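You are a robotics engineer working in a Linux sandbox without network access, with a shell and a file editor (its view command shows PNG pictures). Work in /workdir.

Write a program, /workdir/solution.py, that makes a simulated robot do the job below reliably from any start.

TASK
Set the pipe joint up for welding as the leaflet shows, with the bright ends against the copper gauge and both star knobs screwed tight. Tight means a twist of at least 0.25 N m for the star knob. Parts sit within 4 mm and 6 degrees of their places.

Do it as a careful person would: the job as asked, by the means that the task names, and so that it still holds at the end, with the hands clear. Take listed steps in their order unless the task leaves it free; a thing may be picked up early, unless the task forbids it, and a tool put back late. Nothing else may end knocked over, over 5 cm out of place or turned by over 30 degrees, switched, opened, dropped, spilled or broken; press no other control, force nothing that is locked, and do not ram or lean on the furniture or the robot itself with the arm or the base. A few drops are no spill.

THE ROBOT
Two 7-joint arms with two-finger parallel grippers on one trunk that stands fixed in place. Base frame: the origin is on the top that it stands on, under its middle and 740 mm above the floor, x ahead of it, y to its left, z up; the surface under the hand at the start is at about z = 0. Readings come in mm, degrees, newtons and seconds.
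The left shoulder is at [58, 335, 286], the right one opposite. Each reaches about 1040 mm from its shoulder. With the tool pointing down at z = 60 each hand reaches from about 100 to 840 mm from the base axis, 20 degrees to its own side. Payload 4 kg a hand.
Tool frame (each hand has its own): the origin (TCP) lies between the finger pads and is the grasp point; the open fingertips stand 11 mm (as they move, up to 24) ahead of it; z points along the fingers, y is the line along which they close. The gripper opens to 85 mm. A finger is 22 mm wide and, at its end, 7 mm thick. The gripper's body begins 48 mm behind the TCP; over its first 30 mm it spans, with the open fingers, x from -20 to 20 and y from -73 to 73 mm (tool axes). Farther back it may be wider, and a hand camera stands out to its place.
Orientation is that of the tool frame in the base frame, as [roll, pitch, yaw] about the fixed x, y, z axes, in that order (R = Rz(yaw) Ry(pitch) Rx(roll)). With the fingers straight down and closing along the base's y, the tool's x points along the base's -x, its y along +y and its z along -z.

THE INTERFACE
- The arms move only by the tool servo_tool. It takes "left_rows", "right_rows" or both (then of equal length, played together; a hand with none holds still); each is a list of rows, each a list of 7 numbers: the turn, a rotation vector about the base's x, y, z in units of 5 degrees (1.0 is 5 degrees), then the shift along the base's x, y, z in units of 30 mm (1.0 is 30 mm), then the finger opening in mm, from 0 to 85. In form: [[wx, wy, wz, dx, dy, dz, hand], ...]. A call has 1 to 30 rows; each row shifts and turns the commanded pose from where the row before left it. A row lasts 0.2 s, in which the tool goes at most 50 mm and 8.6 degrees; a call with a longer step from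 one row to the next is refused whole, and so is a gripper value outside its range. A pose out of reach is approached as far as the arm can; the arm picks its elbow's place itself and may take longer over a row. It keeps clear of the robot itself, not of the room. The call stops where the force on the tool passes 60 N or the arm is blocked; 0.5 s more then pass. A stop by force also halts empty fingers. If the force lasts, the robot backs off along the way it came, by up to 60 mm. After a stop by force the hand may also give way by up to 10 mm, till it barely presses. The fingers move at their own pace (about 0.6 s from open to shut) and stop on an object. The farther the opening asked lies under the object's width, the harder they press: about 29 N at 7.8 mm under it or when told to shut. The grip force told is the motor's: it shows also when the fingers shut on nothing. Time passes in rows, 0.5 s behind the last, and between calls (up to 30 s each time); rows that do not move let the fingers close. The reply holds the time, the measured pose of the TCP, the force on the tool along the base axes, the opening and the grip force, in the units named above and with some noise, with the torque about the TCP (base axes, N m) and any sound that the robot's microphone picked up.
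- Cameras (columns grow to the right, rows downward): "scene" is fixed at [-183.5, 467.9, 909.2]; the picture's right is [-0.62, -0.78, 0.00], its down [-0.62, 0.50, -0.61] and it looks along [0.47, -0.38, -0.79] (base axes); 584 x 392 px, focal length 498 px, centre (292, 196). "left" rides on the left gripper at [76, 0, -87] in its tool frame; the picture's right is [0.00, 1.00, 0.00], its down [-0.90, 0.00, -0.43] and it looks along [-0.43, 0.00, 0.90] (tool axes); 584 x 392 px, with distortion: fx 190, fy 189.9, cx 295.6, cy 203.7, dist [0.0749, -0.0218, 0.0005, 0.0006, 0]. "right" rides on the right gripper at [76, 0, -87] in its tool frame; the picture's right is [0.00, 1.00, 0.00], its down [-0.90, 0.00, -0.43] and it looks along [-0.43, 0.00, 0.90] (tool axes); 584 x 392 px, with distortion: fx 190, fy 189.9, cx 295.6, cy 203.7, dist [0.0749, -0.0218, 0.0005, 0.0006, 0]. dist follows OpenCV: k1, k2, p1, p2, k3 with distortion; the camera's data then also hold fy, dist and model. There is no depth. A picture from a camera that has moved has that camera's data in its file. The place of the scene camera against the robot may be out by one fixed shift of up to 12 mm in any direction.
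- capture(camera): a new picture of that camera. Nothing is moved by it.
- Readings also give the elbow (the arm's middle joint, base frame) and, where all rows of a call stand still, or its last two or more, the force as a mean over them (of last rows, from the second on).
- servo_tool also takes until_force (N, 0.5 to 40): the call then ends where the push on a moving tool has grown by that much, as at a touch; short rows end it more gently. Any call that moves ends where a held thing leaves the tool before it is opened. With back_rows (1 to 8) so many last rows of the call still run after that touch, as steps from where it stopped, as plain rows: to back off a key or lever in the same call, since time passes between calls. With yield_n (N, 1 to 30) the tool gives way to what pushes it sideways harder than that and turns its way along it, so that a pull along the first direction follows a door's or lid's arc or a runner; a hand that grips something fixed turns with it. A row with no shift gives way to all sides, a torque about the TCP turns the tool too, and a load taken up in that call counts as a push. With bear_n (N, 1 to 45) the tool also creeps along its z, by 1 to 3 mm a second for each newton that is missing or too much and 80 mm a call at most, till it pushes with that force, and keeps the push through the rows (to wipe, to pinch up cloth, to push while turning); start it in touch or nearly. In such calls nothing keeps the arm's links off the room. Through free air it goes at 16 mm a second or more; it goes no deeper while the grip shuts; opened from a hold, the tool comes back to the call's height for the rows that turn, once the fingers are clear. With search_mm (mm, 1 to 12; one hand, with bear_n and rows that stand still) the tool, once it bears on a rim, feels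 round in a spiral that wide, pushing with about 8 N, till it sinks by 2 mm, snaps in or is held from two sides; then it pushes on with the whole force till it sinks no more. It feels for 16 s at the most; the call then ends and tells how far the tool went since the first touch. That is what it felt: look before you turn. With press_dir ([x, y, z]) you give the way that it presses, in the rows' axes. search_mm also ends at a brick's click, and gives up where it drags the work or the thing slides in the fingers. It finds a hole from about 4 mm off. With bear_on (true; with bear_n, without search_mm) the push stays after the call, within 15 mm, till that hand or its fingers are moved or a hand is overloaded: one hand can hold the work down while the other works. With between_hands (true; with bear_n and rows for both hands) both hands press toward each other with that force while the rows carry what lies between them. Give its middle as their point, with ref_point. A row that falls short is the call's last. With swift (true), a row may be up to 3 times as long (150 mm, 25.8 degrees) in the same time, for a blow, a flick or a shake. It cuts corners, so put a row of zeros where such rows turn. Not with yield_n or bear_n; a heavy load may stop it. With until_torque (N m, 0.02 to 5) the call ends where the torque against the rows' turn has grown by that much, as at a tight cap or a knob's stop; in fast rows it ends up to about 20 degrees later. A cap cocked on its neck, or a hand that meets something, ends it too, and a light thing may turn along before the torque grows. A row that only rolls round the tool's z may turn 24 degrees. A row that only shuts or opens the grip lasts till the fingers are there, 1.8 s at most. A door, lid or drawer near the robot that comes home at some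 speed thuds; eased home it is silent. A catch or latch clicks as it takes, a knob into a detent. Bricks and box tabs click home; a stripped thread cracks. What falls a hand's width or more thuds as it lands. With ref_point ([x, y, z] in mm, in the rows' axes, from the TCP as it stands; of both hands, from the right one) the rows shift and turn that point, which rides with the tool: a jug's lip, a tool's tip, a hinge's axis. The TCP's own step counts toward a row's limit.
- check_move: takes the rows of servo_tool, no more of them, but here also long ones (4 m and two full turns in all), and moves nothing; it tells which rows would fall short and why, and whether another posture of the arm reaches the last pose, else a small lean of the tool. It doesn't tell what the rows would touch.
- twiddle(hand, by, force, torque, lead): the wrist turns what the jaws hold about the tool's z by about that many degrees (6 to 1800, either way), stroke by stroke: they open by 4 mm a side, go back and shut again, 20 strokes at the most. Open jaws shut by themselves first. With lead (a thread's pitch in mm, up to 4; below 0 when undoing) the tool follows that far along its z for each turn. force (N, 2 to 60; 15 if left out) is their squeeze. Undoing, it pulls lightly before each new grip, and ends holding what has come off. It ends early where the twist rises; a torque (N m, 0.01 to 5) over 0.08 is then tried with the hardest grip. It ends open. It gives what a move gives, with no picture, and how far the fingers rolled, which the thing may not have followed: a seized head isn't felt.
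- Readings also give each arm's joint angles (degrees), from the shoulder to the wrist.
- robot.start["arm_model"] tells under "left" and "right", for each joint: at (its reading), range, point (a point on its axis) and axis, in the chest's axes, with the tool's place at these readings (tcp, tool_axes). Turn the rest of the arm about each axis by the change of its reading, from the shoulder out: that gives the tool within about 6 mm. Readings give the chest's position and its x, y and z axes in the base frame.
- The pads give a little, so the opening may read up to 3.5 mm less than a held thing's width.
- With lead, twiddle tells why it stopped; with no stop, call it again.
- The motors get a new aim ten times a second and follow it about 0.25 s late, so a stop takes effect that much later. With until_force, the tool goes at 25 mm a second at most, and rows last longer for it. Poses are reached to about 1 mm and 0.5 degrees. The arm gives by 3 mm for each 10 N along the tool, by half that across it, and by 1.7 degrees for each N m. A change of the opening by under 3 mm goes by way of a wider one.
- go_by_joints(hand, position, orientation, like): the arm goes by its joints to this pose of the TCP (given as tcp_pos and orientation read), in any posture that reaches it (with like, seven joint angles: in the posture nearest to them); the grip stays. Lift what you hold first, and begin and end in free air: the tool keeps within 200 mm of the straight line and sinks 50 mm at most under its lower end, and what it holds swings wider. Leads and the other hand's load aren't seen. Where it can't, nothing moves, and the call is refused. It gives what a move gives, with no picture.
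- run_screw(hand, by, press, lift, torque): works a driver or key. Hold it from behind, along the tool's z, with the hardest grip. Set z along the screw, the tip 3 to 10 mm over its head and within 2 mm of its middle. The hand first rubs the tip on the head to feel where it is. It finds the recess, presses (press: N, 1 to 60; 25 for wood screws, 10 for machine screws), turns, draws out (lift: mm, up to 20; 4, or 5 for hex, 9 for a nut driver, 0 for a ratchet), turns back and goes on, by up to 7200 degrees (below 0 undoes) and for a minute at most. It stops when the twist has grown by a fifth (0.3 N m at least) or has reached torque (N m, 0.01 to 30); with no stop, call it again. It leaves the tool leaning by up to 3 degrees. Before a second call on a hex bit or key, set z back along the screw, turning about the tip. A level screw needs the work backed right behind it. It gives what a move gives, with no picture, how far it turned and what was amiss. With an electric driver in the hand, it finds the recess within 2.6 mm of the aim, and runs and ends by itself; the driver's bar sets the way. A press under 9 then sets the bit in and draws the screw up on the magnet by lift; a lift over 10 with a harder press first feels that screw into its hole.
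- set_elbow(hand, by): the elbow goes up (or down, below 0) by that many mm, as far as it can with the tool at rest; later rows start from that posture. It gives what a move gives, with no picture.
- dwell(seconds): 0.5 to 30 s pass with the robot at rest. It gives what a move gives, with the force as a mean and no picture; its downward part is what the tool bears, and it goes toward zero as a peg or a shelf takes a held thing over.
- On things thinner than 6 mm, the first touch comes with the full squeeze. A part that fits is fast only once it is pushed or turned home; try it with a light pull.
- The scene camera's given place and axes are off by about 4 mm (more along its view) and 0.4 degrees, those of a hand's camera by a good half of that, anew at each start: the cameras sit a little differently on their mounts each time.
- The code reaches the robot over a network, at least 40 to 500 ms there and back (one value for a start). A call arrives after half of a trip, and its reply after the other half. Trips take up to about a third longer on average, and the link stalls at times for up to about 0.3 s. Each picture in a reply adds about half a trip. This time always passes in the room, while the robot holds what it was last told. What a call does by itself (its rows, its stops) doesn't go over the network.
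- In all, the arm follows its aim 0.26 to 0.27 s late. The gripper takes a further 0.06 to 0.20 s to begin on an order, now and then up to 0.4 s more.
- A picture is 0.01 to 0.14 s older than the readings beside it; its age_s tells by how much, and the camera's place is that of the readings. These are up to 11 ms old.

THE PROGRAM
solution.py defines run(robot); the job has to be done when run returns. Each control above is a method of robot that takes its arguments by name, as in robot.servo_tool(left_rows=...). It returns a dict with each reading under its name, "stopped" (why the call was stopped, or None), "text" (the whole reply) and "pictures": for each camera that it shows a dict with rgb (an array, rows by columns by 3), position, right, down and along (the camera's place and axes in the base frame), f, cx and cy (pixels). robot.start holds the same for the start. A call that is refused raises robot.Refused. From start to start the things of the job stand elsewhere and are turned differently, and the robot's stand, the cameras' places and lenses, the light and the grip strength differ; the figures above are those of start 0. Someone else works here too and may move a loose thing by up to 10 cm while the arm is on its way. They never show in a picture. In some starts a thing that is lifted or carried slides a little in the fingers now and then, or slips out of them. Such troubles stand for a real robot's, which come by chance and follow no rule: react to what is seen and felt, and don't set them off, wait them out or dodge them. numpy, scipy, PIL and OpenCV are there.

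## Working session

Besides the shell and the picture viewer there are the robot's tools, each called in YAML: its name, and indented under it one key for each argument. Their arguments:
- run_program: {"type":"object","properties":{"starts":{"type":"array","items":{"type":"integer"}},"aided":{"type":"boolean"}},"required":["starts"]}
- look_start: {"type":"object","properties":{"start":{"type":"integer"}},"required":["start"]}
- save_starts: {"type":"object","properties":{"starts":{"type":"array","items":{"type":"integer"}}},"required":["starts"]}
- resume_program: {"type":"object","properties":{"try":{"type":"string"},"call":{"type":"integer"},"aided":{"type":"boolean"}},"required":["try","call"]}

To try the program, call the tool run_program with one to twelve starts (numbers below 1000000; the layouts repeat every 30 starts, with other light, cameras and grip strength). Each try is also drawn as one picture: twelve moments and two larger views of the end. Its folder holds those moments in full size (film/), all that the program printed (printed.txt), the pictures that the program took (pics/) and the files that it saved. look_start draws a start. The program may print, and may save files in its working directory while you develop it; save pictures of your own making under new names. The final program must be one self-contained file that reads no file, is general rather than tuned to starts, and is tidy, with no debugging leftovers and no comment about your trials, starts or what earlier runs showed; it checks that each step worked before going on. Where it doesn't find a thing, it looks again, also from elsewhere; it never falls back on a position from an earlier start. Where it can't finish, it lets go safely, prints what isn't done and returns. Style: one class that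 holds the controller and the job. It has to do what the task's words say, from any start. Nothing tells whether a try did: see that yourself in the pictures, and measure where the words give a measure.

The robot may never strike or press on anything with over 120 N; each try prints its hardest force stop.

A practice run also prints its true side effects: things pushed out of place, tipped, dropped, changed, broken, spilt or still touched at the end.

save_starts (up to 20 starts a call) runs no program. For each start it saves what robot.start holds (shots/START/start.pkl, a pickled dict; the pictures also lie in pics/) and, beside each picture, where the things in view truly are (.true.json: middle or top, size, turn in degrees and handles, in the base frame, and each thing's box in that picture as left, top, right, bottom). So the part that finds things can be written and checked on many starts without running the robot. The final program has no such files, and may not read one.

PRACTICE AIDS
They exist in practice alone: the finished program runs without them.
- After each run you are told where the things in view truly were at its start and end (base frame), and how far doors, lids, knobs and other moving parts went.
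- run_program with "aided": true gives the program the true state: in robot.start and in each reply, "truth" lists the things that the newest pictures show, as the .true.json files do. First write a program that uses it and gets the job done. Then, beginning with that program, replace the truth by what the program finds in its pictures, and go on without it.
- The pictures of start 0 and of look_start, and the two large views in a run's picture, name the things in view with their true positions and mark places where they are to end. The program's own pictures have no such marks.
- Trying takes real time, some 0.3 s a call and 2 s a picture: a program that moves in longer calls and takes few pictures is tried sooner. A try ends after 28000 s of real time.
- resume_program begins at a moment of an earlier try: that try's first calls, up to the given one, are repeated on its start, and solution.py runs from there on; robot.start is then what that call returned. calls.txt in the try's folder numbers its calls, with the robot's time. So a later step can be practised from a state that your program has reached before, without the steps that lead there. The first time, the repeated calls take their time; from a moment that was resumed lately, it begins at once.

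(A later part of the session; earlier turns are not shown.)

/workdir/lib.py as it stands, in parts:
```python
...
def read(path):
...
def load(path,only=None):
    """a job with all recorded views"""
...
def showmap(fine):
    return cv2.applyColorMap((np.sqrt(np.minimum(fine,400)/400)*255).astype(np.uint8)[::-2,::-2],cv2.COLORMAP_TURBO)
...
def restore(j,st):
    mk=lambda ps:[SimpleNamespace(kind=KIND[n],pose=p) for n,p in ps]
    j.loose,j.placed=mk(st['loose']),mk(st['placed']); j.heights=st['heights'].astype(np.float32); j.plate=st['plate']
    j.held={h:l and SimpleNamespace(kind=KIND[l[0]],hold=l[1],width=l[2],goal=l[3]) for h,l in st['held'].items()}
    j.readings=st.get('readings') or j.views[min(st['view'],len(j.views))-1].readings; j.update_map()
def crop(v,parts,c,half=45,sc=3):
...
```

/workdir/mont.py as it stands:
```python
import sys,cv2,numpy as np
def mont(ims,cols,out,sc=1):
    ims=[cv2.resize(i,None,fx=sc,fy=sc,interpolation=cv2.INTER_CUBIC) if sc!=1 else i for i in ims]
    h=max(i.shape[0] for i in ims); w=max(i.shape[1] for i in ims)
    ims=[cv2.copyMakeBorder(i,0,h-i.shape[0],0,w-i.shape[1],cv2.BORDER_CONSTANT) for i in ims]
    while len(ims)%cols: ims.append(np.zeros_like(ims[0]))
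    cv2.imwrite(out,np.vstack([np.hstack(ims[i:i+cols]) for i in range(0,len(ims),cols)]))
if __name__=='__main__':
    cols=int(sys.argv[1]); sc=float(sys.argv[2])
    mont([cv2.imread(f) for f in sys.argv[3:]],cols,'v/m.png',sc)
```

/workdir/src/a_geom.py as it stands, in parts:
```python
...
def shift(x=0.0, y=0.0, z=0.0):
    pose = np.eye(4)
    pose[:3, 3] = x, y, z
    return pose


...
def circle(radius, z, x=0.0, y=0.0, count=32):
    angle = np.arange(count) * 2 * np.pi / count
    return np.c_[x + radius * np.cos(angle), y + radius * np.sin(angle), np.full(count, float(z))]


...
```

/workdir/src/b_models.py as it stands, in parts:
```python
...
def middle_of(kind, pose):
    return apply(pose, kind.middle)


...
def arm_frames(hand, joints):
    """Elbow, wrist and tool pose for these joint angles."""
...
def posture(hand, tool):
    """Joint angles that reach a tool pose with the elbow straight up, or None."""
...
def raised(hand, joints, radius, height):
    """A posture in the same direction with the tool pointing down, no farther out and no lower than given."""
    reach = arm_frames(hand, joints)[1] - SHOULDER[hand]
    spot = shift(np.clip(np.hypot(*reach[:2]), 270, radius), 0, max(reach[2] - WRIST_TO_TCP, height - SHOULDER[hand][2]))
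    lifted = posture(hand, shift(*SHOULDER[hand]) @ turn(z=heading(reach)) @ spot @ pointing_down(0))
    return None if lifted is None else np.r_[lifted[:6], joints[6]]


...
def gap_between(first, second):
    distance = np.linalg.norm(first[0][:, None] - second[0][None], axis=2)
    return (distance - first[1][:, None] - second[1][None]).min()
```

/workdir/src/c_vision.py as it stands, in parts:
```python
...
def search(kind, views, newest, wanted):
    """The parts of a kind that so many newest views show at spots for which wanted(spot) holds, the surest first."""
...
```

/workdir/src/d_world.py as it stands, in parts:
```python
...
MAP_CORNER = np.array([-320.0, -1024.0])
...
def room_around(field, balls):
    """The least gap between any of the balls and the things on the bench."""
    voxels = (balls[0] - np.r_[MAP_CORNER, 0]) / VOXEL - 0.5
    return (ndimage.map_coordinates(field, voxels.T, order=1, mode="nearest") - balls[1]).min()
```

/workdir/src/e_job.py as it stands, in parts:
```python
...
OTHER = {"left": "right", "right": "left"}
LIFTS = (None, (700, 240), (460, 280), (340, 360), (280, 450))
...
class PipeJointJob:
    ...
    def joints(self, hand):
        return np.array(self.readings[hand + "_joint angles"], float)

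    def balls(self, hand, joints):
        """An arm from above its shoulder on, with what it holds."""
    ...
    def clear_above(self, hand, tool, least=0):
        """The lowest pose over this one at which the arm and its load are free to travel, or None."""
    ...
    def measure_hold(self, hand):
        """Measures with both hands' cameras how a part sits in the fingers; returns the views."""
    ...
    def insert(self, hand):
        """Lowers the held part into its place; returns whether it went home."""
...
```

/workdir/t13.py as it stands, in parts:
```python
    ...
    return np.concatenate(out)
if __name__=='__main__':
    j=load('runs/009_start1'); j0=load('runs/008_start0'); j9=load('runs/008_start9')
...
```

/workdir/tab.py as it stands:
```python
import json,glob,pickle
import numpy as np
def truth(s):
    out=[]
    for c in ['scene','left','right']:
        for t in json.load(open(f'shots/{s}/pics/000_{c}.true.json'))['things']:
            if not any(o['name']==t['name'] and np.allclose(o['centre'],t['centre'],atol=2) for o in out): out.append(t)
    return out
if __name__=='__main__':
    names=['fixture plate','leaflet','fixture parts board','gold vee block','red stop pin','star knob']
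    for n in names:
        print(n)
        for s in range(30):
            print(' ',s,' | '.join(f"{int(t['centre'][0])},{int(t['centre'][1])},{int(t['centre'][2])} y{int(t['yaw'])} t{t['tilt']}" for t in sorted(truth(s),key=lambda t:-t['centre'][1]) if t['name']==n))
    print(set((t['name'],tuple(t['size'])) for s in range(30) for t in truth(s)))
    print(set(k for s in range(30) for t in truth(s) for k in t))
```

```bash
cd /workdir && for s in 0 2 3 6 7 8 15; do echo "== $s"; W=175 ./lg 011 $s TROUBLE 3 4 | grep -v "found\|holes"; done
```

```text
== 0
[188 v27 c71] locate vee block [190.5 185.4 30.9] [(([190.6, 185.2, 31.5]), 0.75)]
[188 v27 c71] plan vee block left True [2.4 1.2 0.9] 50 68 [0.1 0.2 -1. ] [0. 0.3 -1. ] [71.5 29.4 0. 141.7 30.1 22.7 14.5] [56.5 45.8 0. 89.4 9.7 57.8 27.5]
[206 v28 c78] last look [3. 2.1] 0.06
[206 v28 c78] TROUBLE the vee block is no longer where it was
[213 v30 c82] locate vee block [190.6 185.2 31.5] [(([148.4, 230.8, 28.3]), 0.83)]
[218 v31 c84] locate vee block [148.4 230.8 28.3] [(([148. , 230.9, 27.7]), 0.88)]
[218 v31 c84] plan vee block left True [6.1 5.4 0.2] 50 68 [-0.7 0.1 -0.7] [0. 0.3 -1. ] [17.3 44.6 0. 128.5 -10.7 48.8 -75.1] [56.6 45.2 0. 88.8 9.6 59. 27.6]
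[231 v32 c91] last look [0.5 0.1] 0.75
--
[525 v60 c237] gripped 42.3 28.9 [0. 0.3 0.6] [3.1, -0.1, 0.7]
[535 v62 c244] in hand 2 0.74 (([0. , 0.6, -0. ]), ([0. , -0.1, -0.3]))
[535 v62 c244] TROUBLE the plate is not where it was
[674 v81 c302] calibrated [5, 8, 9, 8, 3, 6, 7, 4, 4] [-2.7 -1.2 0. 0. 0. 0.1 0.7 -1.4 0.6 -0.3 0.3 -0.1 -2.8 0.1 2.4 -0.1 -0. 0.1] 0.2 [349.3 49.8 30. ] 0.12267831369169119
[687 v83 c307] locate pipe [158.3 -45.3 21.5] [(([155.2, -45.1, 21. ]), 0.77)]
[687 v83 c307] plan pipe right True [2.7 0.7 0.7] 42 60 [-0.3 -0. -1. ] [-0. 0. -1.] [60.2 35.8 0. 122.9 -23.9 32.1 51.5] [57.8 44.3 0. 83.6 -0. 52.1 32.4]
[701 v84 c314] last look [0.5 0.3] 0.87
== 2
[662 v82 c362] verify clamp strap [92. 87. 84.] [0.1 0.2 0.3] 0.7
[682 v84 c370] locate star knob [272.2 -390.2 10.8] [(([272.6, -390.7, 10.3]), 0.84)]
[682 v84 c370] plan star knob right True [1.9 0.2 0.2] 38 56 [-0.2 0.2 -1. ] [0.2 -0.1 -1. ] [-22.3 32.7 0. 134.9 -9.7 26. -6. ] [60.8 37.7 0. 86.6 18.2 53.3 93.6]
[692 v84 c373] TROUBLE the right arm has no clear way
[702 v86 c379] locate star knob [272.6 -390.7 10.3] [(([272.1, -390.4, 10.2]), 0.85)]
[702 v86 c379] plan star knob left True [3. 0.2 0.2] 38 56 [0. -0.2 -1. ] [0.3 0. -1. ] [73. 65.9 0. 48.4 -1.8 51.4 2.1] [42.7 19.8 0. 121.2 20.9 29.5 -60.1]
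[722 v87 c390] last look [0.5 0. ] 0.79
[726 v87 c392] gripped 38.3 22.0 [0.4 0.1 0.2] [0.3, 0.0, -1.2]
== 3
[281 v35 c125] last look [0.4 0.6] 0.94
[285 v35 c127] gripped 23.7 38.7 [-0.7 0.9 0.3] [-0.3, 0.1, -0.3]
[295 v35 c130] STOP go_by_joints stopped (right hand): the held thing left the tool
[295 v35 c130] TROUBLE the right arm was stopped on its way: stopped (right hand): the held thing left the tool
[306 v37 c136] locate stop pin [158. -45. 25.] [(([166. , -39.3, 12.5]), 0.91)]
[306 v37 c136] plan stop pin right True [2.1 1.6 3.6] 24 42 [-0.3 -0.6 -0.7] [0.5 -0.5 -0.7] [68. 59.1 0. 85.2 -1.9 80.5 -1.5] [77.5 58.2 0. 75.9 37.6 77.4 -141.6]
[317 v38 c143] last look [0.5 1. ] 0.9
[321 v38 c145] gripped 24.0 38.6 [0.9 -0.3 -0.7] [-0.7, 0.4, 0.2]
== 6
[1023 v96 c459] locate star knob [347.3 414.9 20.5] [(([347.1, 415.4, 18.7]), 0.67)]
[1023 v96 c459] plan star knob left True [1.2 0.3 0. ] 38 56 [-0. 0. -1.] [0. 0. -1.] [-15.3 30.5 0. 133. 4.1 17.1 59.2] [44.5 31.9 0. 96.3 0. 51.8 90.5]
[1031 v97 c465] last look [0.5 0. ] 0.01
[1031 v97 c465] TROUBLE the star knob is no longer where it was
[1038 v99 c469] locate star knob [347.1 415.4 18.7] [(([336.6, 352.1, 18.7]), 0.8)]
[1042 v100 c471] locate star knob [336.6 352.1 18.7] [(([336.4, 352.3, 18.9]), 0.76)]
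[1042 v100 c471] plan star knob left True [1.1 0.2 0.2] 38 56 [-0.2 0.2 -1. ] [-0.2 -0.2 -1. ] [7.7 33.9 0. 128.3 21.2 30.4 31.7] [34.4 33.7 0. 95.3 -18.1 55.1 -68.5]
[1048 v101 c475] last look [0. 0.] 0.61
== 7
[324 v34 c121] locate stop pin [422.3 413.4 40.7] [(([423.1, 415.1, 38.9]), 0.91)]
[324 v34 c121] plan stop pin left True [1.5 0. 0. ] 24 42 [0. 0. -1.] [-0. -0. -1.] [-12.9 31.7 0. 119.7 0.7 28.3 -56. ] [41.2 30.9 0. 116.6 -0. 32.5 63.7]
[332 v35 c125] last look [0.2 0. ] 0.87
[336 v35 c126] TROUBLE the fingers did not get round the stop pin: None
[346 v37 c131] locate stop pin [423.1 415.1 38.9] [(([422.5, 415.4, 38.9]), 0.9)]
[346 v37 c131] plan stop pin left True [1.5 0. 0. ] 24 42 [-0. -0. -1.] [-0. -0. -1.] [-13.7 31.9 0. 119.4 -1. 28.9 -66.9] [41.2 30.9 0. 116.6 -0. 32.5 63.7]
[360 v38 c137] last look [0.4 0. ] 0.86
[365 v38 c139] gripped 24.2 36.1 [-0.7 0.3 -0.6] [0.7, 0.3, 0.5]
--
[425 v45 c169] last look [0.7 0. ] 0.7
[430 v45 c171] gripped 23.5 35.7 [1.2 -0.6 0.2] [0.4, 0.4, -0.6]
[436 v45 c174] STOP go_by_joints stopped (right hand): the held thing left the tool
[436 v45 c174] TROUBLE the right arm was stopped on its way: stopped (right hand): the held thing left the tool
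[455 v47 c183] locate stop pin [316.2 -397.4 25. ] [(([282.8, -385.9, 38.8]), 0.93)]
[455 v47 c183] plan stop pin left True [3.1 2.6 2.9] 24 42 [-0. -0.7 -0.7] [0.6 -0.4 -0.7] [63.7 56.2 0. 86.5 -98.1 21. 121.2] [76.9 45. 0. 116.1 113.7 34.4 24.8]
[470 v48 c190] last look [0.2 0. ] 0.89
[475 v48 c192] gripped 23.7 36.0 [-1.1 0.9 0.5] [-0.4, 0.0, 1.7]
== 8
[946 v94 c441] locate star knob [250.5 365.9 10.6] [(([250.1, 365.6, 11.8]), 0.68)]
[946 v94 c441] plan star knob left True [1.8 0.5 0.2] 38 56 [-0.3 -0.2 -1. ] [-0.1 -0.2 -1. ] [-18.5 33.2 0. 136.3 -9.8 27.8 14.2] [43.4 38. 0. 86. -18.2 53.8 -92.9]
[964 v95 c451] last look [0.1 0. ] 0.69
[966 v95 c452] TROUBLE the fingers did not get round the star knob: stopped in row 8 (left hand): the force on the tool changed by as much as was asked
[973 v97 c457] locate star knob [250.1 365.6 11.8] [(([249.9, 365.4, 11.5]), 0.75)]
[973 v97 c457] plan star knob left True [1.8 0.6 0.2] 38 56 [-0.3 -0.1 -1. ] [-0.1 -0.2 -1. ] [-13.5 32.8 0. 136.7 -3.7 26.8 21.8] [43.4 38. 0. 86. -18.2 53.8 -92.9]
[978 v98 c461] last look [0.1 0. ] 0.76
[980 v98 c462] TROUBLE the fingers did not get round the star knob: stopped in row 8 (left hand): the force on the tool changed by as much as was asked
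[986 v100 c467] locate star knob [249.9 365.4 11.5] [(([249.9, 365.6, 11.5]), 0.74)]
[986 v100 c467] plan star knob left True [1.8 0.7 0.2] 38 56 [-0.3 0. -1. ] [-0.1 -0.2 -1. ] [-6.5 31.9 0. 138.6 6.2 24. 27. ] [43.4 38. 0. 86. -18.2 53.8 -92.9]
[995 v101 c473] last look [0.1 0. ] 0.67
[1000 v101 c475] gripped 38.6 23.1 [0.7 0.7 -0.8] [-0.5, -0.3, 0.5]
== 15
[313 v38 c138] locate stop pin [159.2 -46.4 12.2] [(([159.9, -44.6, 11.8]), 0.91)]
[313 v38 c138] plan stop pin left False [1.5 0. 0. ] 24 42 [0. -0. -1.] [-0. 0. -1.] [74.9 37.1 0. 117.6 0.7 25.2 -73.7] [75.8 37.1 0. 117.4 -0. 25.5 74.2]
[332 v39 c147] last look [0.3 0. ] 0.0
[332 v39 c147] TROUBLE the stop pin is no longer where it was
[339 v41 c151] locate stop pin [159.9 -44.6 11.8] [(([173.2, -96.3, 11.9]), 0.89)]
[345 v42 c153] locate stop pin [173.2 -96.3 11.9] [(([173.5, -96.6, 12.6]), 0.94)]
[345 v42 c153] plan stop pin left True [2.7 4.7 3.6] 24 42 [-0.6 0.3 -0.7] [0.5 0.5 -0.7] [59.2 67.2 0. 63.1 -21.3 90.3 -23. ] [77.6 58.1 0. 76.2 37.7 77.2 -141.8]
[357 v43 c160] last look [0.5 0.4] 0.92
```

```bash
cd /workdir && python3 - <<'E'
import re,glob
for s in (0,2,3,4,6,7,8,9,10,11,13,15):
    out=[];k=''
    for l in open(f'runs/011_start{s}/log.txt'):
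        l=l.split('] ',1)[-1].strip()
        if l.startswith('plan'): k=l.split()[1][:4]+('' if 'True' in l else '*')
        if l.startswith('gripped'): out.append('| '+k); g=l.split()[2]
        if l.startswith('in hand'):
            n=[float(x) for x in re.findall(r'-?\d+\.?\d*',l)]
            if len(n)>7:
                d=(n[2]**2+n[3]**2+n[4]**2)**.5; a=max(map(abs,n[5:8]))
                out.append(f"{n[1]:.2f}"[1:]+(f"({d:.0f},{a:.0f}°)" if d>2.5 or a>3 else ''))
        if l.startswith('searched'): out.append('S')
        if l.startswith('STOP'): out.append('DROP')
        if l.startswith('verify'): out.append('v'+re.search(r'\[ *(\d+)',l).group(1))
    print(s,g,' '.join(out))
E
grep -h twiddle runs/011_start*/log.txt | grep -v "rolled: 720" | sed 's/.*twiddle//; s/  */ /g' | cut -c1-150;  grep -h EXTRA runs/011_start*/log.txt | sed 's/.*EXTRA//; s/\[.*//' | sort | uniq -c; grep -c "posture off" runs/011_start*/log.txt | paste -sd' '
```

```text
0 29.0 | vee .68 v94 | vee .62 v67 | stop .88 v101 | stop .68(3,3°) v101 | gaug .58(3,2°) v54 | pipe .74 | pipe .68 v71 | pipe .59 v85 | clam .94 v88 | clam .83 v92 | star .54(3,7°) S v82 v54 v81 | star .44 v62 v54
2 21.8 | vee .68 v95 | vee .80 v78 | stop .63 v98 | stop .71 v99 | gaug .48(3,1°) v46 v90 | pipe .75 v76 | pipe .63 v83 | clam .94 v85 | clam .82 v92 | star .64 v70 v60 | star .54(3,4°) v67 v64
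3 38.8 | vee .71 v67 | vee .55(4,3°) v94 | stop* DROP | stop .78(3,0°) v99 | stop .81 v103 | gaug .61 S v51 | pipe .57 v81 | pipe .75(2,3°) v66 | clam .92(3,1°) v85 | clam .87 v89 | star .78 v76 v54 | star .60 v74 v80
4 22.6 | vee .69 v73 | vee .77 S v55 | stop .71 v101 | stop .62 v98 | gaug .43(5,1°) v53 | pipe .72 v78 | pipe .72 v82 | clam .93 v85 | clam .88 v87 | star .42(3,0°) v69 v70 | star .64(3,1°) v69 v49 v59
6 45.1 | vee .64 v93 | vee .55(3,2°) S v68 | stop .73 v99 | stop .76 v98 | gaug .59(3,1°) v50 v91 | pipe .65 v69 | pipe .68 .65 v81 | clam .95 v86 | clam .84 v93 | star .80 v73 v48 v70 | star .60 v66 v59
7 35.2 | vee .67(2,4°) v75 | vee .68 v93 | stop .78 v100 | stop DROP | stop .70 v101 | gaug .48(6,1°) v57 | pipe .72 v74 | pipe .70 .72 v82 | clam .96 v88 | clam .85 v87 | star .70(1,4°) S v74 v69 | star .45(0,4°) v67 v57
8 23.1 | vee .66 v96 | vee .67 S v49 | stop .68(3,4°) v101 | stop .60 v101 | gaug .51(3,0°) v51 | pipe .76 v74 | pipe .63 .75 v74 | clam .95 v83 | clam .86 v85 | star .66 v77 v71 | star .70 v66 v49 v58
9 31.4 | vee DROP | vee* | vee* | vee
10 33.1 | vee .59 v87 | vee .69 v77 | stop .76 v103 | stop .60 v101 | gaug .49 v53 | pipe .68
11 29.8 | vee .72(4,3°) S v72 | vee* | vee* | vee .67(5,10°) v83 | stop .61(6,24°) S .58(9,17°) v93 | stop* DROP | stop* | stop* | stop* | stop* | stop* | stop* | stop*
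13 29.1 | vee .60(3,1°) S v101 | vee .64(28,3°) S v57 | stop .72(3,2°) v89 | stop* | stop* | stop*
15 33.1 | vee .58 v88 | vee .70(3,1°) v81 | stop* | stop .69 v94 | stop .66(3,0°) v101 | gaug .53(3,1°) v51 | pipe .70 v75 | pipe .62 v78 | clam .97 v86 | clam .82 v90 | star .46(7,15°) v75 v51 | star .52 v62 v62 v75
 [ 0.6 0.4 -5.4] -19.3 57.3 ; fingers rolled: 58.0; strokes: 2; stopped: the twist at the wrist rose to the torque asked for
 [ 0.5 0.6 -5.4] 18.1 55.1 ; fingers rolled: 67.0; strokes: 3; stopped: the twist at the wrist rose to the torque asked for
 [-0.3 -0.9 -4.6] -33.6 56.5 ; fingers rolled: 11.0; strokes: 2; stopped: the twist at the wrist rose to the torque asked for
 [-0.5 -0.5 -5.9] 28.2 57.4 ; fingers rolled: 67.0; strokes: 3; stopped: the twist at the wrist rose to the torque asked for
 [ 0.2 1.1 -8.2] 148.2 55.4 ; fingers rolled: 1.0; strokes: 2; stopped: the twist at the wrist rose to the torque asked for
 [ 0.9 1.5 -4.9] 28.6 56.5 ; fingers rolled: 93.0; strokes: 3; stopped: the twist at the wrist rose to the torque asked for
 [-1.3 0.9 -5.6] 12.6 56.3 ; fingers rolled: 68.0; strokes: 3; stopped: the twist at the wrist rose to the torque asked for
 [-1.2 0.9 -6.5] -24.3 56.5 ; fingers rolled: 68.0; strokes: 3; stopped: the twist at the wrist rose to the torque asked for
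 [ 0.9 1.1 -5.3] -168.1 55.5 ; fingers rolled: 1.0; strokes: 2; stopped: the twist at the wrist rose to the torque asked for
 [ 1. 0.2 -5.6] 23.5 55.5 ; fingers rolled: 93.0; strokes: 3; stopped: the twist at the wrist rose to the torque asked for
 [ 0.2 -1. -5.9] -35.0 57.4 ; fingers rolled: 10.0; strokes: 2; stopped: the twist at the wrist rose to the torque asked for
 [ 0.1 -1.1 -6.6] 19.4 55.3 ; fingers rolled: 68.0; strokes: 3; stopped: the twist at the wrist rose to the torque asked for
 [ 0. -1. -5.8] -22.0 57.2 ; fingers rolled: 68.0; strokes: 3; stopped: the twist at the wrist rose to the torque asked for
 [-0.3 -1.1 -6.8] 70.7 55.2 ; fingers rolled: 70.0; strokes: 3; stopped: the twist at the wrist rose to the torque asked for
 [ 1. 1. -6.4] -24.2 55.6 ; fingers rolled: 11.0; strokes: 2; stopped: the twist at the wrist rose to the torque asked for
 [-0.2 0.2 -7.8] 30.5 55.6 ; fingers rolled: 99.0; strokes: 3; stopped: the twist at the wrist rose to the torque asked for
      7  servo_tool the left tool went since the first touch: 
      3  servo_tool the right tool went since the first touch: 
runs/011_start0/log.txt:0 runs/011_start10/log.txt:0 runs/011_start11/log.txt:0 runs/011_start13/log.txt:0 runs/011_start15/log.txt:0 runs/011_start2/log.txt:1 runs/011_start3/log.txt:1 runs/011_start4/log.txt:0 runs/011_start6/log.txt:1 runs/011_start7/log.txt:0 runs/011_start8/log.txt:0 runs/011_start9/log.txt:0
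```

```bash
cd /workdir && cat > t18.py <<'E'
from lib import *
for s,goal,hand in ((2,[-22.3,32.7,0,134.9,-9.7,26,-6],'right'),(9,[136.2,46,0,89.1,0,44.9,103.8],'left'),(11,[-27,38.2,0,140.9,16.2,30.9,89.5],'right')):
    j=load(f'runs/011_start{s}',only=())
    m=[m for m in j.R['marks'] if m[0]=='TROUBLE'][0 if s==2 else 1]
    restore(j,m[3]); print(s,j.joints('left'),j.joints('right'),{h:l and l.kind.name for h,l in j.held.items()})
    tool=arm_frames(hand,np.array(goal,float))[2]
    if s!=9: tool=tool@shift(z=-40)
    ab=j.clear_above(hand,tool,16*(s==9)); g=posture(hand,ab); print(' tool',tool[:3,3],ab[:3,3],g)
    o=j.balls(OTHER[hand],j.joints(OTHER[hand]))
    for q in (j.joints(hand),g):
        print('  room',room_around(j.field,j.balls(hand,q)).round(),gap_between(j.balls(hand,q),o).round(),[None if (r:=raised(hand,q,*l)) is None else (round(room_around(j.field,j.balls(hand,r))),round(gap_between(j.balls(hand,r),o))) for l in LIFTS[1:]])
    im=showmap(j.fine); p=lambda xy:(int((2000-(xy[1]-MAP_CORNER[1]))/2),int((1280-(xy[0]-MAP_CORNER[0]))/2))
    for c,r in zip(*j.balls(hand,g)): cv2.circle(im,p(c),int(r/2),(255,255,255))
    cv2.imwrite(f'v/map{s}.png',im[40:620,100:900])
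E
python3 t18.py; python3 mont.py 2 0.8 v/map2.png v/map9.png v/map11.png runs/011_start9/pics/000_scene.png
```

```text
2 [-17.9  -8.1   1.6  58.    0.4 112.1  -0.3] [-18.6  -8.2   1.2  58.1   0.3 111.9  -0.1] {'left': None, 'right': None}
 tool [ 283.26 -400.06   71.56] [ 283.26 -400.06   86.56] [-22.86  23.77   0.   130.92  -6.56  38.81  -9.07]
  room 33.0 513.0 [None, None, None, None]
  room 15.0 577.0 [(6, 548), (6, 540), (6, 530), (16, 521)]
9 [ 31.2  22.4  -1.5 131.6   1.9  25.9  56.3] [-16.2  -8.1   2.8  58.    0.9 112.   -0.6] {'left': 'vee block', 'right': None}
 tool [-318.65  -33.12   46.21] [-318.65  -33.12   92.21] [136.2   41.8    0.    87.25  -0.    50.95 103.8 ]
  room 11.0 458.0 [(51, 429), (53, 426), (54, 419), (41, 422)]
  room 20.0 342.0 [(20, 329), (45, 326), (16, 341), (35, 363)]
11 [-18.   -7.9   1.7  57.9   0.3 112.2   0. ] [-18.9  -8.1   1.1  58.1   0.1 112.    0.3] {'left': None, 'right': None}
 tool [ 163.62 -426.11   69.11] [ 163.62 -426.11   84.11] [-25.85  28.65   0.   136.11  10.91  44.9   94.7 ]
  room 33.0 513.0 [None, None, None, None]
  room 13.0 588.0 [(8, 541), (19, 531), (19, 521), (21, 520)]
```

View /workdir/v/m.png

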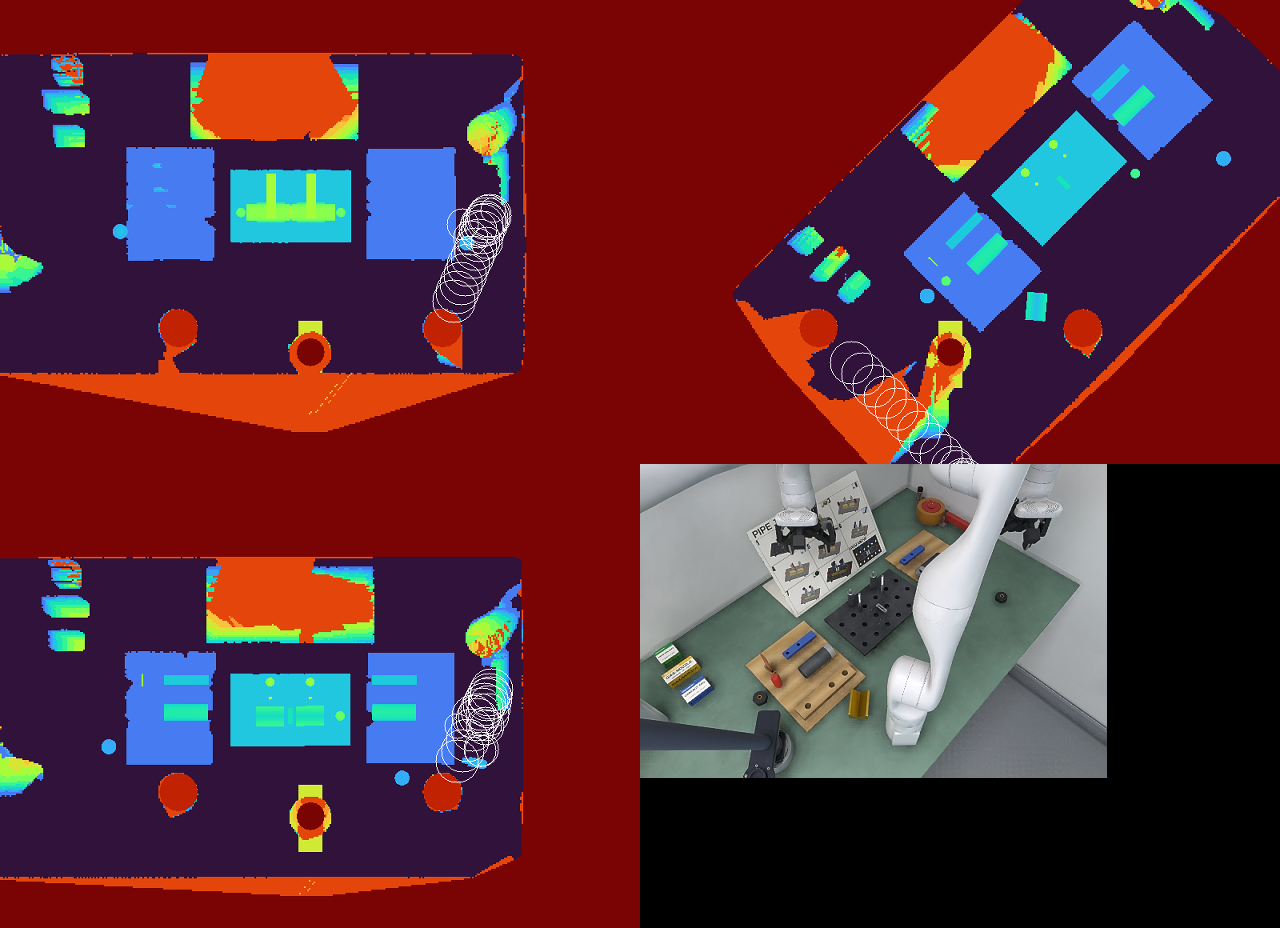

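```bash
cd /workdir && cat > t19.py <<'E'
from lib import *
import sys
def hold_cases(run,s,name):
    R=read(f'runs/{run}_start{s}'); ms=R['marks']
    for i,m in enumerate(ms):
        if m[0]=='hold' and m[3]['held'][m[1]][0].startswith(name): yield m
def replay(run,s,m):
    n=m[3]['view']; j=load(f'runs/{run}_start{s}',only=(n,n+1)); restore(j,m[3]); h=m[1]
    vs=j.views[n:n+2]; j.readings=vs[1].readings
    j.inspect=lambda *a:vs[0]; j.look=lambda c:vs[1]; before=j.held[h].hold.copy()
    j.note=lambda *a:print(s,*[str(x).replace('array','') for x in a]) 
    try: views=j.measure_hold(h)
    except RuntimeError as e: views=vs
    return j,h,before,views or vs
if __name__=='__main__':
    ims=[]
    for a in sys.argv[2:]:
        s,name,k=a.split(':'); m=list(hold_cases(sys.argv[1],s,name))[int(k)]
        j,h,before,views=replay(sys.argv[1],s,m); l=j.held[h]; p=j.tool(h)@l.hold
        ims+=[crop(v,[(l.kind,p)],middle_of(l.kind,p),(40,80)[i],(8,4)[i]//2) for i,v in enumerate(views)]
    mont.mont(ims,4,'v/m.png')
E
python3 t19.py 011 8:vee:1 13:vee:1 15:star:0 4:star:0 7:gau:0 11:stop:0; python3 - <<'E'
import sys; sys.path.insert(0,'/workdir')
from lib import *
R=read('runs/011_start7'); ms=R['marks']; i=[k for k,m in enumerate(ms) if m[0]=='TROUBLE'][0]
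print(ms[i][3]['readings']['text'][:420]); print(R['record'][34][2]['text'][:300]); print(ms[i-1][2][:3,3])
E
```

```text
8 in hand 2 0.65 (([-0.68, -0.07,  1.33]), ([ 0.02, -0.96,  0.4 ]))
13 in hand 2 0.63 (([14.43, -0.36, 23.78]), ([0.31, 3.81, 1.6 ]))
15 in hand 2 0.46 (([-1.38, -0.15,  7.23]), ([-0.03, 14.39,  0.  ]))
4 in hand 2 0.43 (([7.16, 0.06, 1.11]), ([-0.06, 31.08,  0.06]))
7 in hand 2 0.57 (([-0.18, -0.51, -5.41]), ([-0.02, -0.77, -0.34]))
11 in hand 2 0.6 (([5.14, 0.06, 3.6 ]), ([ -0.05, -23.56,  -0.  ]))
time_s: 335.5
left_tcp_pos: [423.0, 418.5, 58.3]
left_orientation: [179.9, -0.6, 68.2]
left_ft_force: [-0.3, 0.5, -0.3]
left_wrist_torque: [0.0, 0.0, 0.01]
left_opening: 42.5
left_gripper_force: 0.0
left_joint angles: [-12.5, 31.6, 1.5, 119.8, -0.8, 28.1, -53.8]
left_elbow: [273.5, 381.1, 641.6]
right_tcp_pos: [321.0, -425.1, 610.9]
right_orientation: [179.8, -18.0, -19.8]
right_ft_force: [-0.1, -0.5, -0.4]
right_wri
time_s: 332.1
left_tcp_pos: [422.7, 414.6, 98.2]
left_orientation: [-179.9, -0.3, 68.2]
left_ft_force: [0.0, -0.3, -0.6]
left_wrist_torque: [0.02, -0.01, 0.01]
left_opening: 42.5
left_gripper_force: 0.0
left_joint angles: [-12.1, 26.4, 1.4, 117.7, -0.5, 35.7, -54.5]
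left_elbow: [241.5, 375.0, 662.3]
[423.13 415.3   15.93]
```

View /workdir/v/m.png

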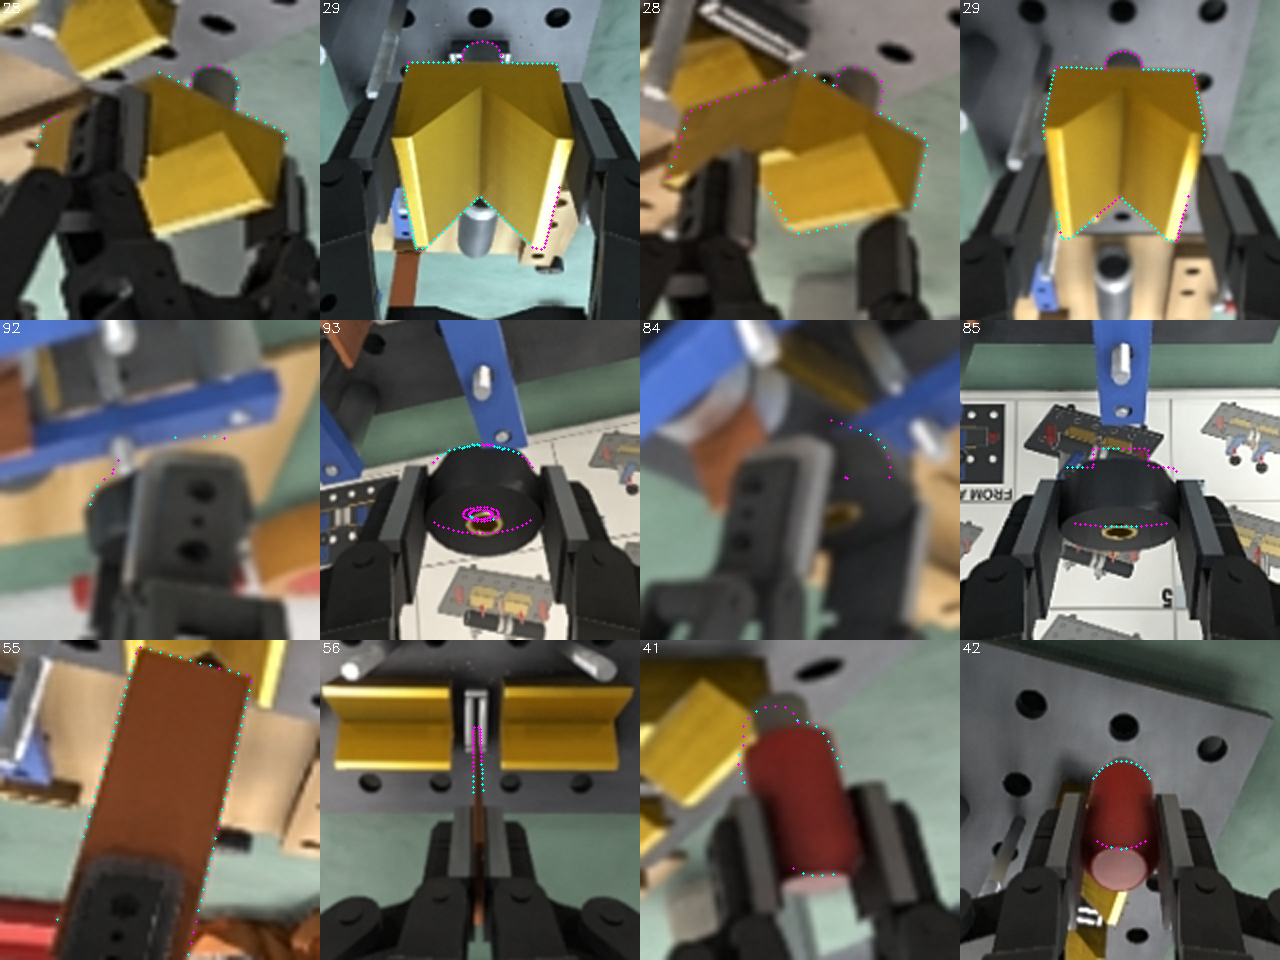

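```bash
cd /workdir && cat > t20.py <<'E'
import re,glob,sys,collections
rows=collections.defaultdict(list)
num=lambda l:[float(x) for x in re.findall(r'-?\d+\.?\d*',l)]
for f in sorted(glob.glob(f'runs/{sys.argv[1]}_start*/log.txt')):
    s=f.split('start')[1].split('/')[0]
    for l in open(f):
        l=l.split('] ',1)[-1].strip()
        if l.startswith('plan'): k=l.split()[1]
        if l.startswith('in hand'): n=num(l); rows[k].append(f"{s}:{n[1]:.2f} x{n[2]:+.0f} z{n[4]:+.0f} p{n[6]:+.0f}")
        if l.startswith('touch'): n=num(l); rows[k][-1]+=f" t{n[2]:+.1f}"
        if l.startswith('pressed'): n=num(l); rows[k][-1]+=f"/{n[2]:+.1f}"
        if l.startswith('searched'): n=num(l); rows[k][-1]+=f" S({n[0]:+.0f},{n[1]:+.0f},{n[2]:+.0f})"
for k in rows: print(k,' | '.join(rows[k]))
E
python3 t20.py 011; grep -h "verify" runs/011_start*/log.txt | sed 's/.*verify //; s/  */ /g' | awk '{k=$1; $1=""; a[k]=a[k] "|" $0} END{for(k in a) print k, a[k]}' | sed 's/block//g; s/pin//g; s/strap//g; s/knob//g' | grep -v "^stop" | cut -c1-1500
```

```text
vee 0:0.68 x-0 z+0 p-0 t+11.2/+0.7 | 0:0.62 x+1 z+0 p-1 t-0.8/-0.8 | 10:0.59 x-0 z+1 p+1 t-0.3/-0.7 | 10:0.69 x-1 z+1 p-1 t+0.5/-0.3 | 11:0.72 x-2 z+3 p+3 t+16.0/+15.1 S(-1,+2,-1) | 11:0.67 x+1 z+5 p+10 t+0.5/+0.4 | 13:0.60 x-2 z+2 p-1 t+13.7/+3.8 S(-1,+0,-1) | 13:0.64 x+14 z+24 p+3 t+15.1/+14.1 S(-1,+2,-2) | 15:0.58 x+1 z-1 p+1 t+1.0/+0.9 | 15:0.70 x-2 z+1 p-1 t+0.8/+0.4 | 2:0.68 x+0 z-0 p+0 t+0.1/+0.1 | 2:0.80 x+1 z-0 p-2 t+1.1/-0.1 | 3:0.71 x-0 z+2 p+0 t-0.2/-1.1 | 3:0.55 x-1 z+4 p+3 t+0.1/-0.2 | 4:0.69 x+0 z-0 p+0 t+0.9/+0.6 | 4:0.77 x+0 z+1 p+0 t+15.5/+14.9 S(-0,+2,-1) | 6:0.64 x+1 z-1 p+1 t+0.6/+0.5 | 6:0.55 x-2 z+1 p-2 t+15.7/+15.3 S(-1,+2,-1) | 7:0.67 x+0 z+2 p-4 t-0.1/-0.2 | 7:0.68 x+2 z-1 p+0 t+0.8/+0.4 | 8:0.66 x-0 z+1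 p-0 t+0.2/-0.1 | 8:0.67 x-1 z+1 p-1 t+15.8/+15.2 S(-0,+1,-1)
stop 0:0.88 x+0 z-2 p-1 t+0.5/+0.5 | 0:0.68 x-2 z+2 p+3 t-1.0/-1.0 | 10:0.76 x-0 z+0 p+1 t-0.2/-0.3 | 10:0.60 x+1 z-1 p-2 t+0.8/+0.5 | 11:0.61 x+5 z+4 p-24 t+12.9/+12.5 S(-3,-5,+12) | 11:0.58 x-7 z-6 p+17 t+1.0/+0.5 | 13:0.72 x-0 z+3 p-2 t-0.2/-0.2 | 15:0.69 x+1 z+2 p-2 t+1.3/+1.2 | 15:0.66 x-2 z+2 p+0 t-0.4/-0.7 | 2:0.63 x+1 z+0 p-1 t-0.4/-0.5 | 2:0.71 x+1 z+0 p-0 t+0.7/+0.4 | 3:0.78 x+0 z+3 p-0 t-0.6/-0.7 | 3:0.81 x+0 z+0 p-0 t+1.0/+0.7 | 4:0.71 x-1 z+0 p+0 t+0.2/+0.0 | 4:0.62 x+2 z+0 p+0 t-0.6/-0.8 | 6:0.73 x+0 z+0 p+0 t+0.0/-0.1 | 6:0.76 x+0 z-0 p-1 t+0.6/+0.4 | 7:0.78 x-2 z+0 p+0 t+0.0/-0.2 | 7:0.70 x+1 z+0 p-1 t+0.1/+0.1 | 8:0.68 x-2 z+2 p+4 t+0.4/+0.4 | 8:0.60 x-0 z+0 p-2 t+0.2/+0.0
gauge 0:0.58 x+1 z-3 p+2 t+1.0/+0.9 | 10:0.49 x+0 z-2 p+0 t+12.5/-0.0 | 15:0.53 x-0 z-3 p+1 t+0.4/+0.3 | 2:0.48 x+0 z-3 p+1 t+0.5/+0.3 | 3:0.61 x-1 z-2 p+2 t+12.5/+4.3 S(+0,-0,-1) | 4:0.43 x-1 z-5 p-1 t-0.6/-0.7 | 6:0.59 x+0 z-3 p+1 t+1.1/+1.0 | 7:0.48 x-0 z-6 p-1 t+0.4/+0.4 | 8:0.51 x-0 z-3 p+0 t+0.4/+0.3
pipe 0:0.74 x+0 z-0 p-0 | 0:0.68 x-2 z-0 p-0 t+1.4/+1.3 | 0:0.59 x-2 z+1 p-0 t+9.5/+3.1 | 10:0.68 x-1 z+1 p-0 | 15:0.70 x+0 z-0 p-0 t+1.1/+1.1 | 15:0.62 x-2 z+1 p-0 t+7.1/+0.5 | 2:0.75 x-0 z+0 p-1 t+1.3/+1.0 | 2:0.63 x-1 z+1 p+0 t+7.9/+1.4 | 3:0.57 x-1 z-1 p+1 t+1.7/+1.6 | 3:0.75 x+1 z+2 p+3 t+0.4/+0.4 | 4:0.72 x-1 z+0 p-0 t+1.2/+1.0 | 4:0.72 x+0 z-1 p+1 t+1.9/+1.6 | 6:0.65 x-1 z+1 p-1 t+0.5/+0.5 | 6:0.68 x-0 z-1 p+0 t+22.6/+13.8 | 6:0.65 x+0 z+0 p-0 t+0.9/+0.5 | 7:0.72 x+0 z+0 p-1 t+0.8/+0.7 | 7:0.70 x-0 z-0 p-0 t+22.3/+15.5 | 7:0.72 x+0 z+0 p+0 t+1.2/+0.6 | 8:0.76 x-0 z+0 p-1 t+0.7/+0.6 | 8:0.63 x-2 z+2 p+0 t+11.4/+4.4 | 8:0.75 x+2 z+0 p-3 t+1.6/+1.1
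clamp 0:0.94 x-0 z-0 p+1 t+0.5/+0.5 | 0:0.83 x-1 z+0 p-0 t+0.2/-0.1 | 15:0.97 x+0 z-0 p-0 t+0.8/+0.5 | 15:0.82 x-0 z-1 p+0 t+1.1/+0.4 | 2:0.94 x+0 z-0 p-0 t+0.9/+0.7 | 2:0.82 x+1 z-0 p+0 t+1.8/+1.7 | 3:0.92 x+1 z+3 p-1 t+1.0/+0.6 | 3:0.87 x+2 z-1 p+0 t+0.7/+0.3 | 4:0.93 x-1 z+0 p+0 t+0.2/+0.0 | 4:0.88 x-0 z+0 p+0 t+0.1/-0.0 | 6:0.95 x-1 z-0 p-0 t+0.4/+0.2 | 6:0.84 x-2 z-0 p-0 t-0.0/-0.1 | 7:0.96 x-1 z+0 p-0 t-0.2/-0.4 | 7:0.85 x-2 z-0 p+0 t+0.4/+0.2 | 8:0.95 x+0 z+2 p+0 t+0.9/+0.6 | 8:0.86 x+0 z-1 p+0 t+1.2/+0.9
star 0:0.54 x+1 z+3 p-7 t+7.3/+7.2 S(+2,-1,-2) | 0:0.44 x+2 z-1 p+2 t+10.6/+3.1 | 15:0.46 x-1 z+7 p+15 t+3.2/-1.9 | 15:0.52 x+0 z-1 p+0 t+1.7/+1.7 | 2:0.64 x-0 z+0 p+0 t+0.5/+0.4 | 2:0.54 x+2 z-2 p-4 t+2.7/+2.7 | 3:0.78 x-0 z+0 p-1 t+0.5/+0.5 | 3:0.60 x+2 z-0 p+2 t+9.0/+1.0 | 4:0.42 x+3 z-2 p-0 t+9.7/+1.8 | 4:0.64 x+3 z-1 p+1 t+0.4/+0.4 | 6:0.80 x-0 z+1 p-1 t+0.7/+0.7 | 6:0.60 x+1 z-2 p-1 t+0.6/+0.6 | 7:0.70 x-0 z+1 p-4 t+8.3/+8.2 S(-0,-2,-1) | 7:0.45 x-0 z+0 p+4 t+0.5/+0.5 | 8:0.66 x-1 z-0 p-2 t+1.1/+1.1 | 8:0.70 x-1 z+0 p+1 t+1.5/+1.5
star |  [82. 77. 22.] [ 0.6 -0.2 0.2] 0.8|  [54. 68. 21.] [1.4 1.3 5. ] 0.9|  [81. 76. 11.] [0.1 0. 1. ] 0.9|  [62. 56. 24.] [-0.3 -0. 0.6] 1.0|  [54. 49. 17.] [-0.2 -0.3 0.8] 0.4|  [75. 71. 19.] [ 0.3 -0.3 0.4] 0.3|  [51. 46. 19.] [-0. -0.6 0.3] 0.7|  [62. 58. 20.] [ 0. -0.1 0.5] 0.4|  [62. 62. 37.] [ 0.4 -2.5 5.5] 0.3|  [75. 69. 34.] [0.7 0.9 1.1] 0.7|  [70. 67. 29.] [ 0. -0.3 0.5] 0.4|  [60. 47. 49.] [ 0.2 -0.6 0.5] 0.5|  [67. 61. 18.] [-0.1 -0.3 0.4] 0.3|  [64. 58. 26.] [ 0.1 -0. 0.9] 0.4|  [76. 70. 15.] [ 0.2 0.1 -0.1] 0.1|  [54. 49. 37.] [ 0.5 -1. 2.5] 0.4|  [74. 69. 15.] [-0.1 0.1 1. ] 0.5|  [80. 54. 20.] [-1. -0.3 -0.3] 0.2|  [69. 64. 17.] [-0.4 0.4 0.6] 0.3|  [70. 61. 23.] [0.5 0.5 1.4] 0.5|  [69. 50. 22.] [ 0.2 -0.4 0.3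] 0.3|  [49. 44. 25.] [ 0.2 -0.4 0.9] 0.4|  [59. 52. 22.] [0.2 0.5 1.2] 0.7|  [73. 68. 16.] [-0. -0.4 0.1] 0.1|  [48. 46. 20.] [ 0.1 -0.3 0.5] 0.6|  [70. 66. 11.] [ 0.1 -0.3 0.9] 0.3|  [66. 57. 16.] [-0.2 0.6 0. ] 1.2|  [59. 55. 30.] [-0.3 -0.5 1.7] 0.4|  [74. 67. 18.] [-0.2 -1. -1.1] 1.1|  [69. 61. 21.] [0.4 0.1 1. ] 1.1|  [67. 63. 17.] [ 0. -0.3 0.3] 0.8|  [57. 48. 23.] [-0.1 0.3 0.1] 0.2|  [77. 72. 15.] [0. 0.1 0.7] 0.9|  [71. 57. 16.] [-0.4 0.1 0.3] 0.3|  [66. 61. 21.] [0.3 0.3 0.9] 0.7|  [49. 46. 27.] [0.2 0.1 0.9] 0.7|  [58. 53. 23.] [0.6 0.6 1. ] 0.5
gauge | [54. 38. 29.] [-0.1 0.2 -2. ] 1.4| [53. 35. 34.] [-0.6 0.7 -1.9] 0.9| [51. 34. 27.] [-0.3 0.9 -2. ] 0.7| [46. 41. 29.] [ 0. 0.6 -1.5] 0.8| [90. 58. 59.] [ 0.1 -0.6 -0.7] 0.4| [51. 44. 27.] [-0.3 0.7 -2.2] 1.1| [53. 47. 27.] [-0.4 0.7 -2.1] 0.9| [50. 45. 27.] [ 0.3 0.3 -2. ] 0.7| [91. 58. 57.] [ 0.4 -0.6 -0.8] 0.5| [57. 49. 34.] [-0.1 1.1 -2. ] 0.5| [51. 46. 32.] [ 0.4 -0.6 -1.4] 0.7
pipe | [71. 67. 64. 43.] [ 0.1 -1.3 -0.5] 1.2| [85. 79. 76. 56.] [-0.6 -0.1 -0.2] 0.1| [75. 70. 69. 51.] [-0.1 1.5 -0.6] 0.3| [78. 74. 74. 54.] [ 0.4 -0.3 -0.3] 0.4| [76. 71. 70. 54.] [-0.5 1.4 -0.9] 1.5| [83. 78. 77. 53.] [0.6 1.1 1.4] 0.3| [81. 74. 67. 51.] [ 0. -1. -0.8] 0.9| [66. 62. 30. 35.] [ 0.7 1.2 -0. ] 0.2| [78. 71. 68. 56.] [-0.5 2. -1.5] 0.9| [82. 77. 76. 53.] [0.2 0.7 1.2] 0.6| [69. 66. 52. 50.] [-0.2 0.1 -0.2] 0.8| [81. 76. 73. 56.] [ 0.2 -0.3 -0.1] 0.5| [74. 70. 62. 52.] [-0.3 -0. -0.7] 0.4| [82. 77. 68. 54.] [ 0.5 0.4 -0.2] 0.3| [74. 68. 70. 55.] [0.7 0.3 0.4] 0.5| [74. 76. 71. 55.] [0.4 0.6 1.1] 0.2
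clamp |  [88. 83. 37.] [-0.4 1.5 0.4] 0.9|  [92. 88. 32.] [ 0.4 -0. -0.6] 0.7|  [86. 81. 36.] [0.8 0.6 0.4] 0.5|  [90. 86. 35.] [ 0.3 -0.7 -0.3] 0.5|  [85. 80. 35.] [0.2 1.1 1.2] 1.0|  [92. 87. 84.] [0.1 0.2 0.3] 0.7|  [85. 80. 48.] [1.1 1. 0.6] 1.1|  [89. 83. 29.] [ 0.7 0.4 -0.3] 0.6|  [85. 80. 58.] [0.2 0.8 0.9] 1.4|  [87. 82. 31.] [ 0.9 -0.7 -0.2] 1.1|  [86. 80. 37.] [0.1 0.7 0.4] 1.0|  [93. 87. 35.] [-0. -0.3 -0.6] 0.7|  [88. 83. 47.] [ 0.8 -1. -0.8] 0.8|  [87. 82. 32.] [ 0.7 -0.6 -0.1] 0.8|  [83. 78. 69.] [-0.3 0. 0.9] 0.5|  [85. 80. 28.] [ 0.2 -0.3 0.6] 0.9
vee |  [94. 87. 75.] [0.1 0.9 1.3] 0.5|  [67. 63. 60.] [-0. 0.8 -0.3] 0.8|  [87. 83. 65.] [-0.2 -0.7 -0. ] 0.7|  [77. 74. 82.] [0.8 1.4 2.9] 1.2|  [72. 64. 32.] [-0.5 0.7 -1. ] 1.0|  [83. 82. 76.] [ 0.4 -0.9 1.1] 1.1|  [101. 96. 93.] [-0.6 0.4 0.4] 1.1|  [57. 52. 51.] [-0.2 1.7 -0.9] 1.0|  [88. 83. 85.] [ 0.7 -0.1 1.4] 0.8|  [81. 77. 74.] [-0. 0.4 0.4] 1.0|  [95. 92. 91.] [-0.3 0.1 1.6] 0.7|  [78. 75. 75.] [ 0.9 1.1 -0.6] 0.8|  [67. 54. 51.] [ 0.4 0.3 -0.8] 0.2|  [94. 89. 7.] [ 0.6 0. -0.6] 1.1|  [73. 68. 69.] [-0.5 -0.4 1.4] 0.3|  [55. 51. 51.] [ 0.9 0.6 -0.6] 0.7|  [93. 88. 88.] [-0.4 0.6 0.6] 0.3|  [68. 62. 53.] [-0.5 0.3 0.3] 1.3|  [75. 70. 12.] [0.2 0.2 0.1] 0.4|  [93. 88. 86.] [ 0.3 -0. 1. ] 0.6|  [96. 96. 95.] [ 0.1 -0.1 1.4] 0.4|  [49. 52. 59.] [ 0.3 -0.7 1.3] 1.7
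```

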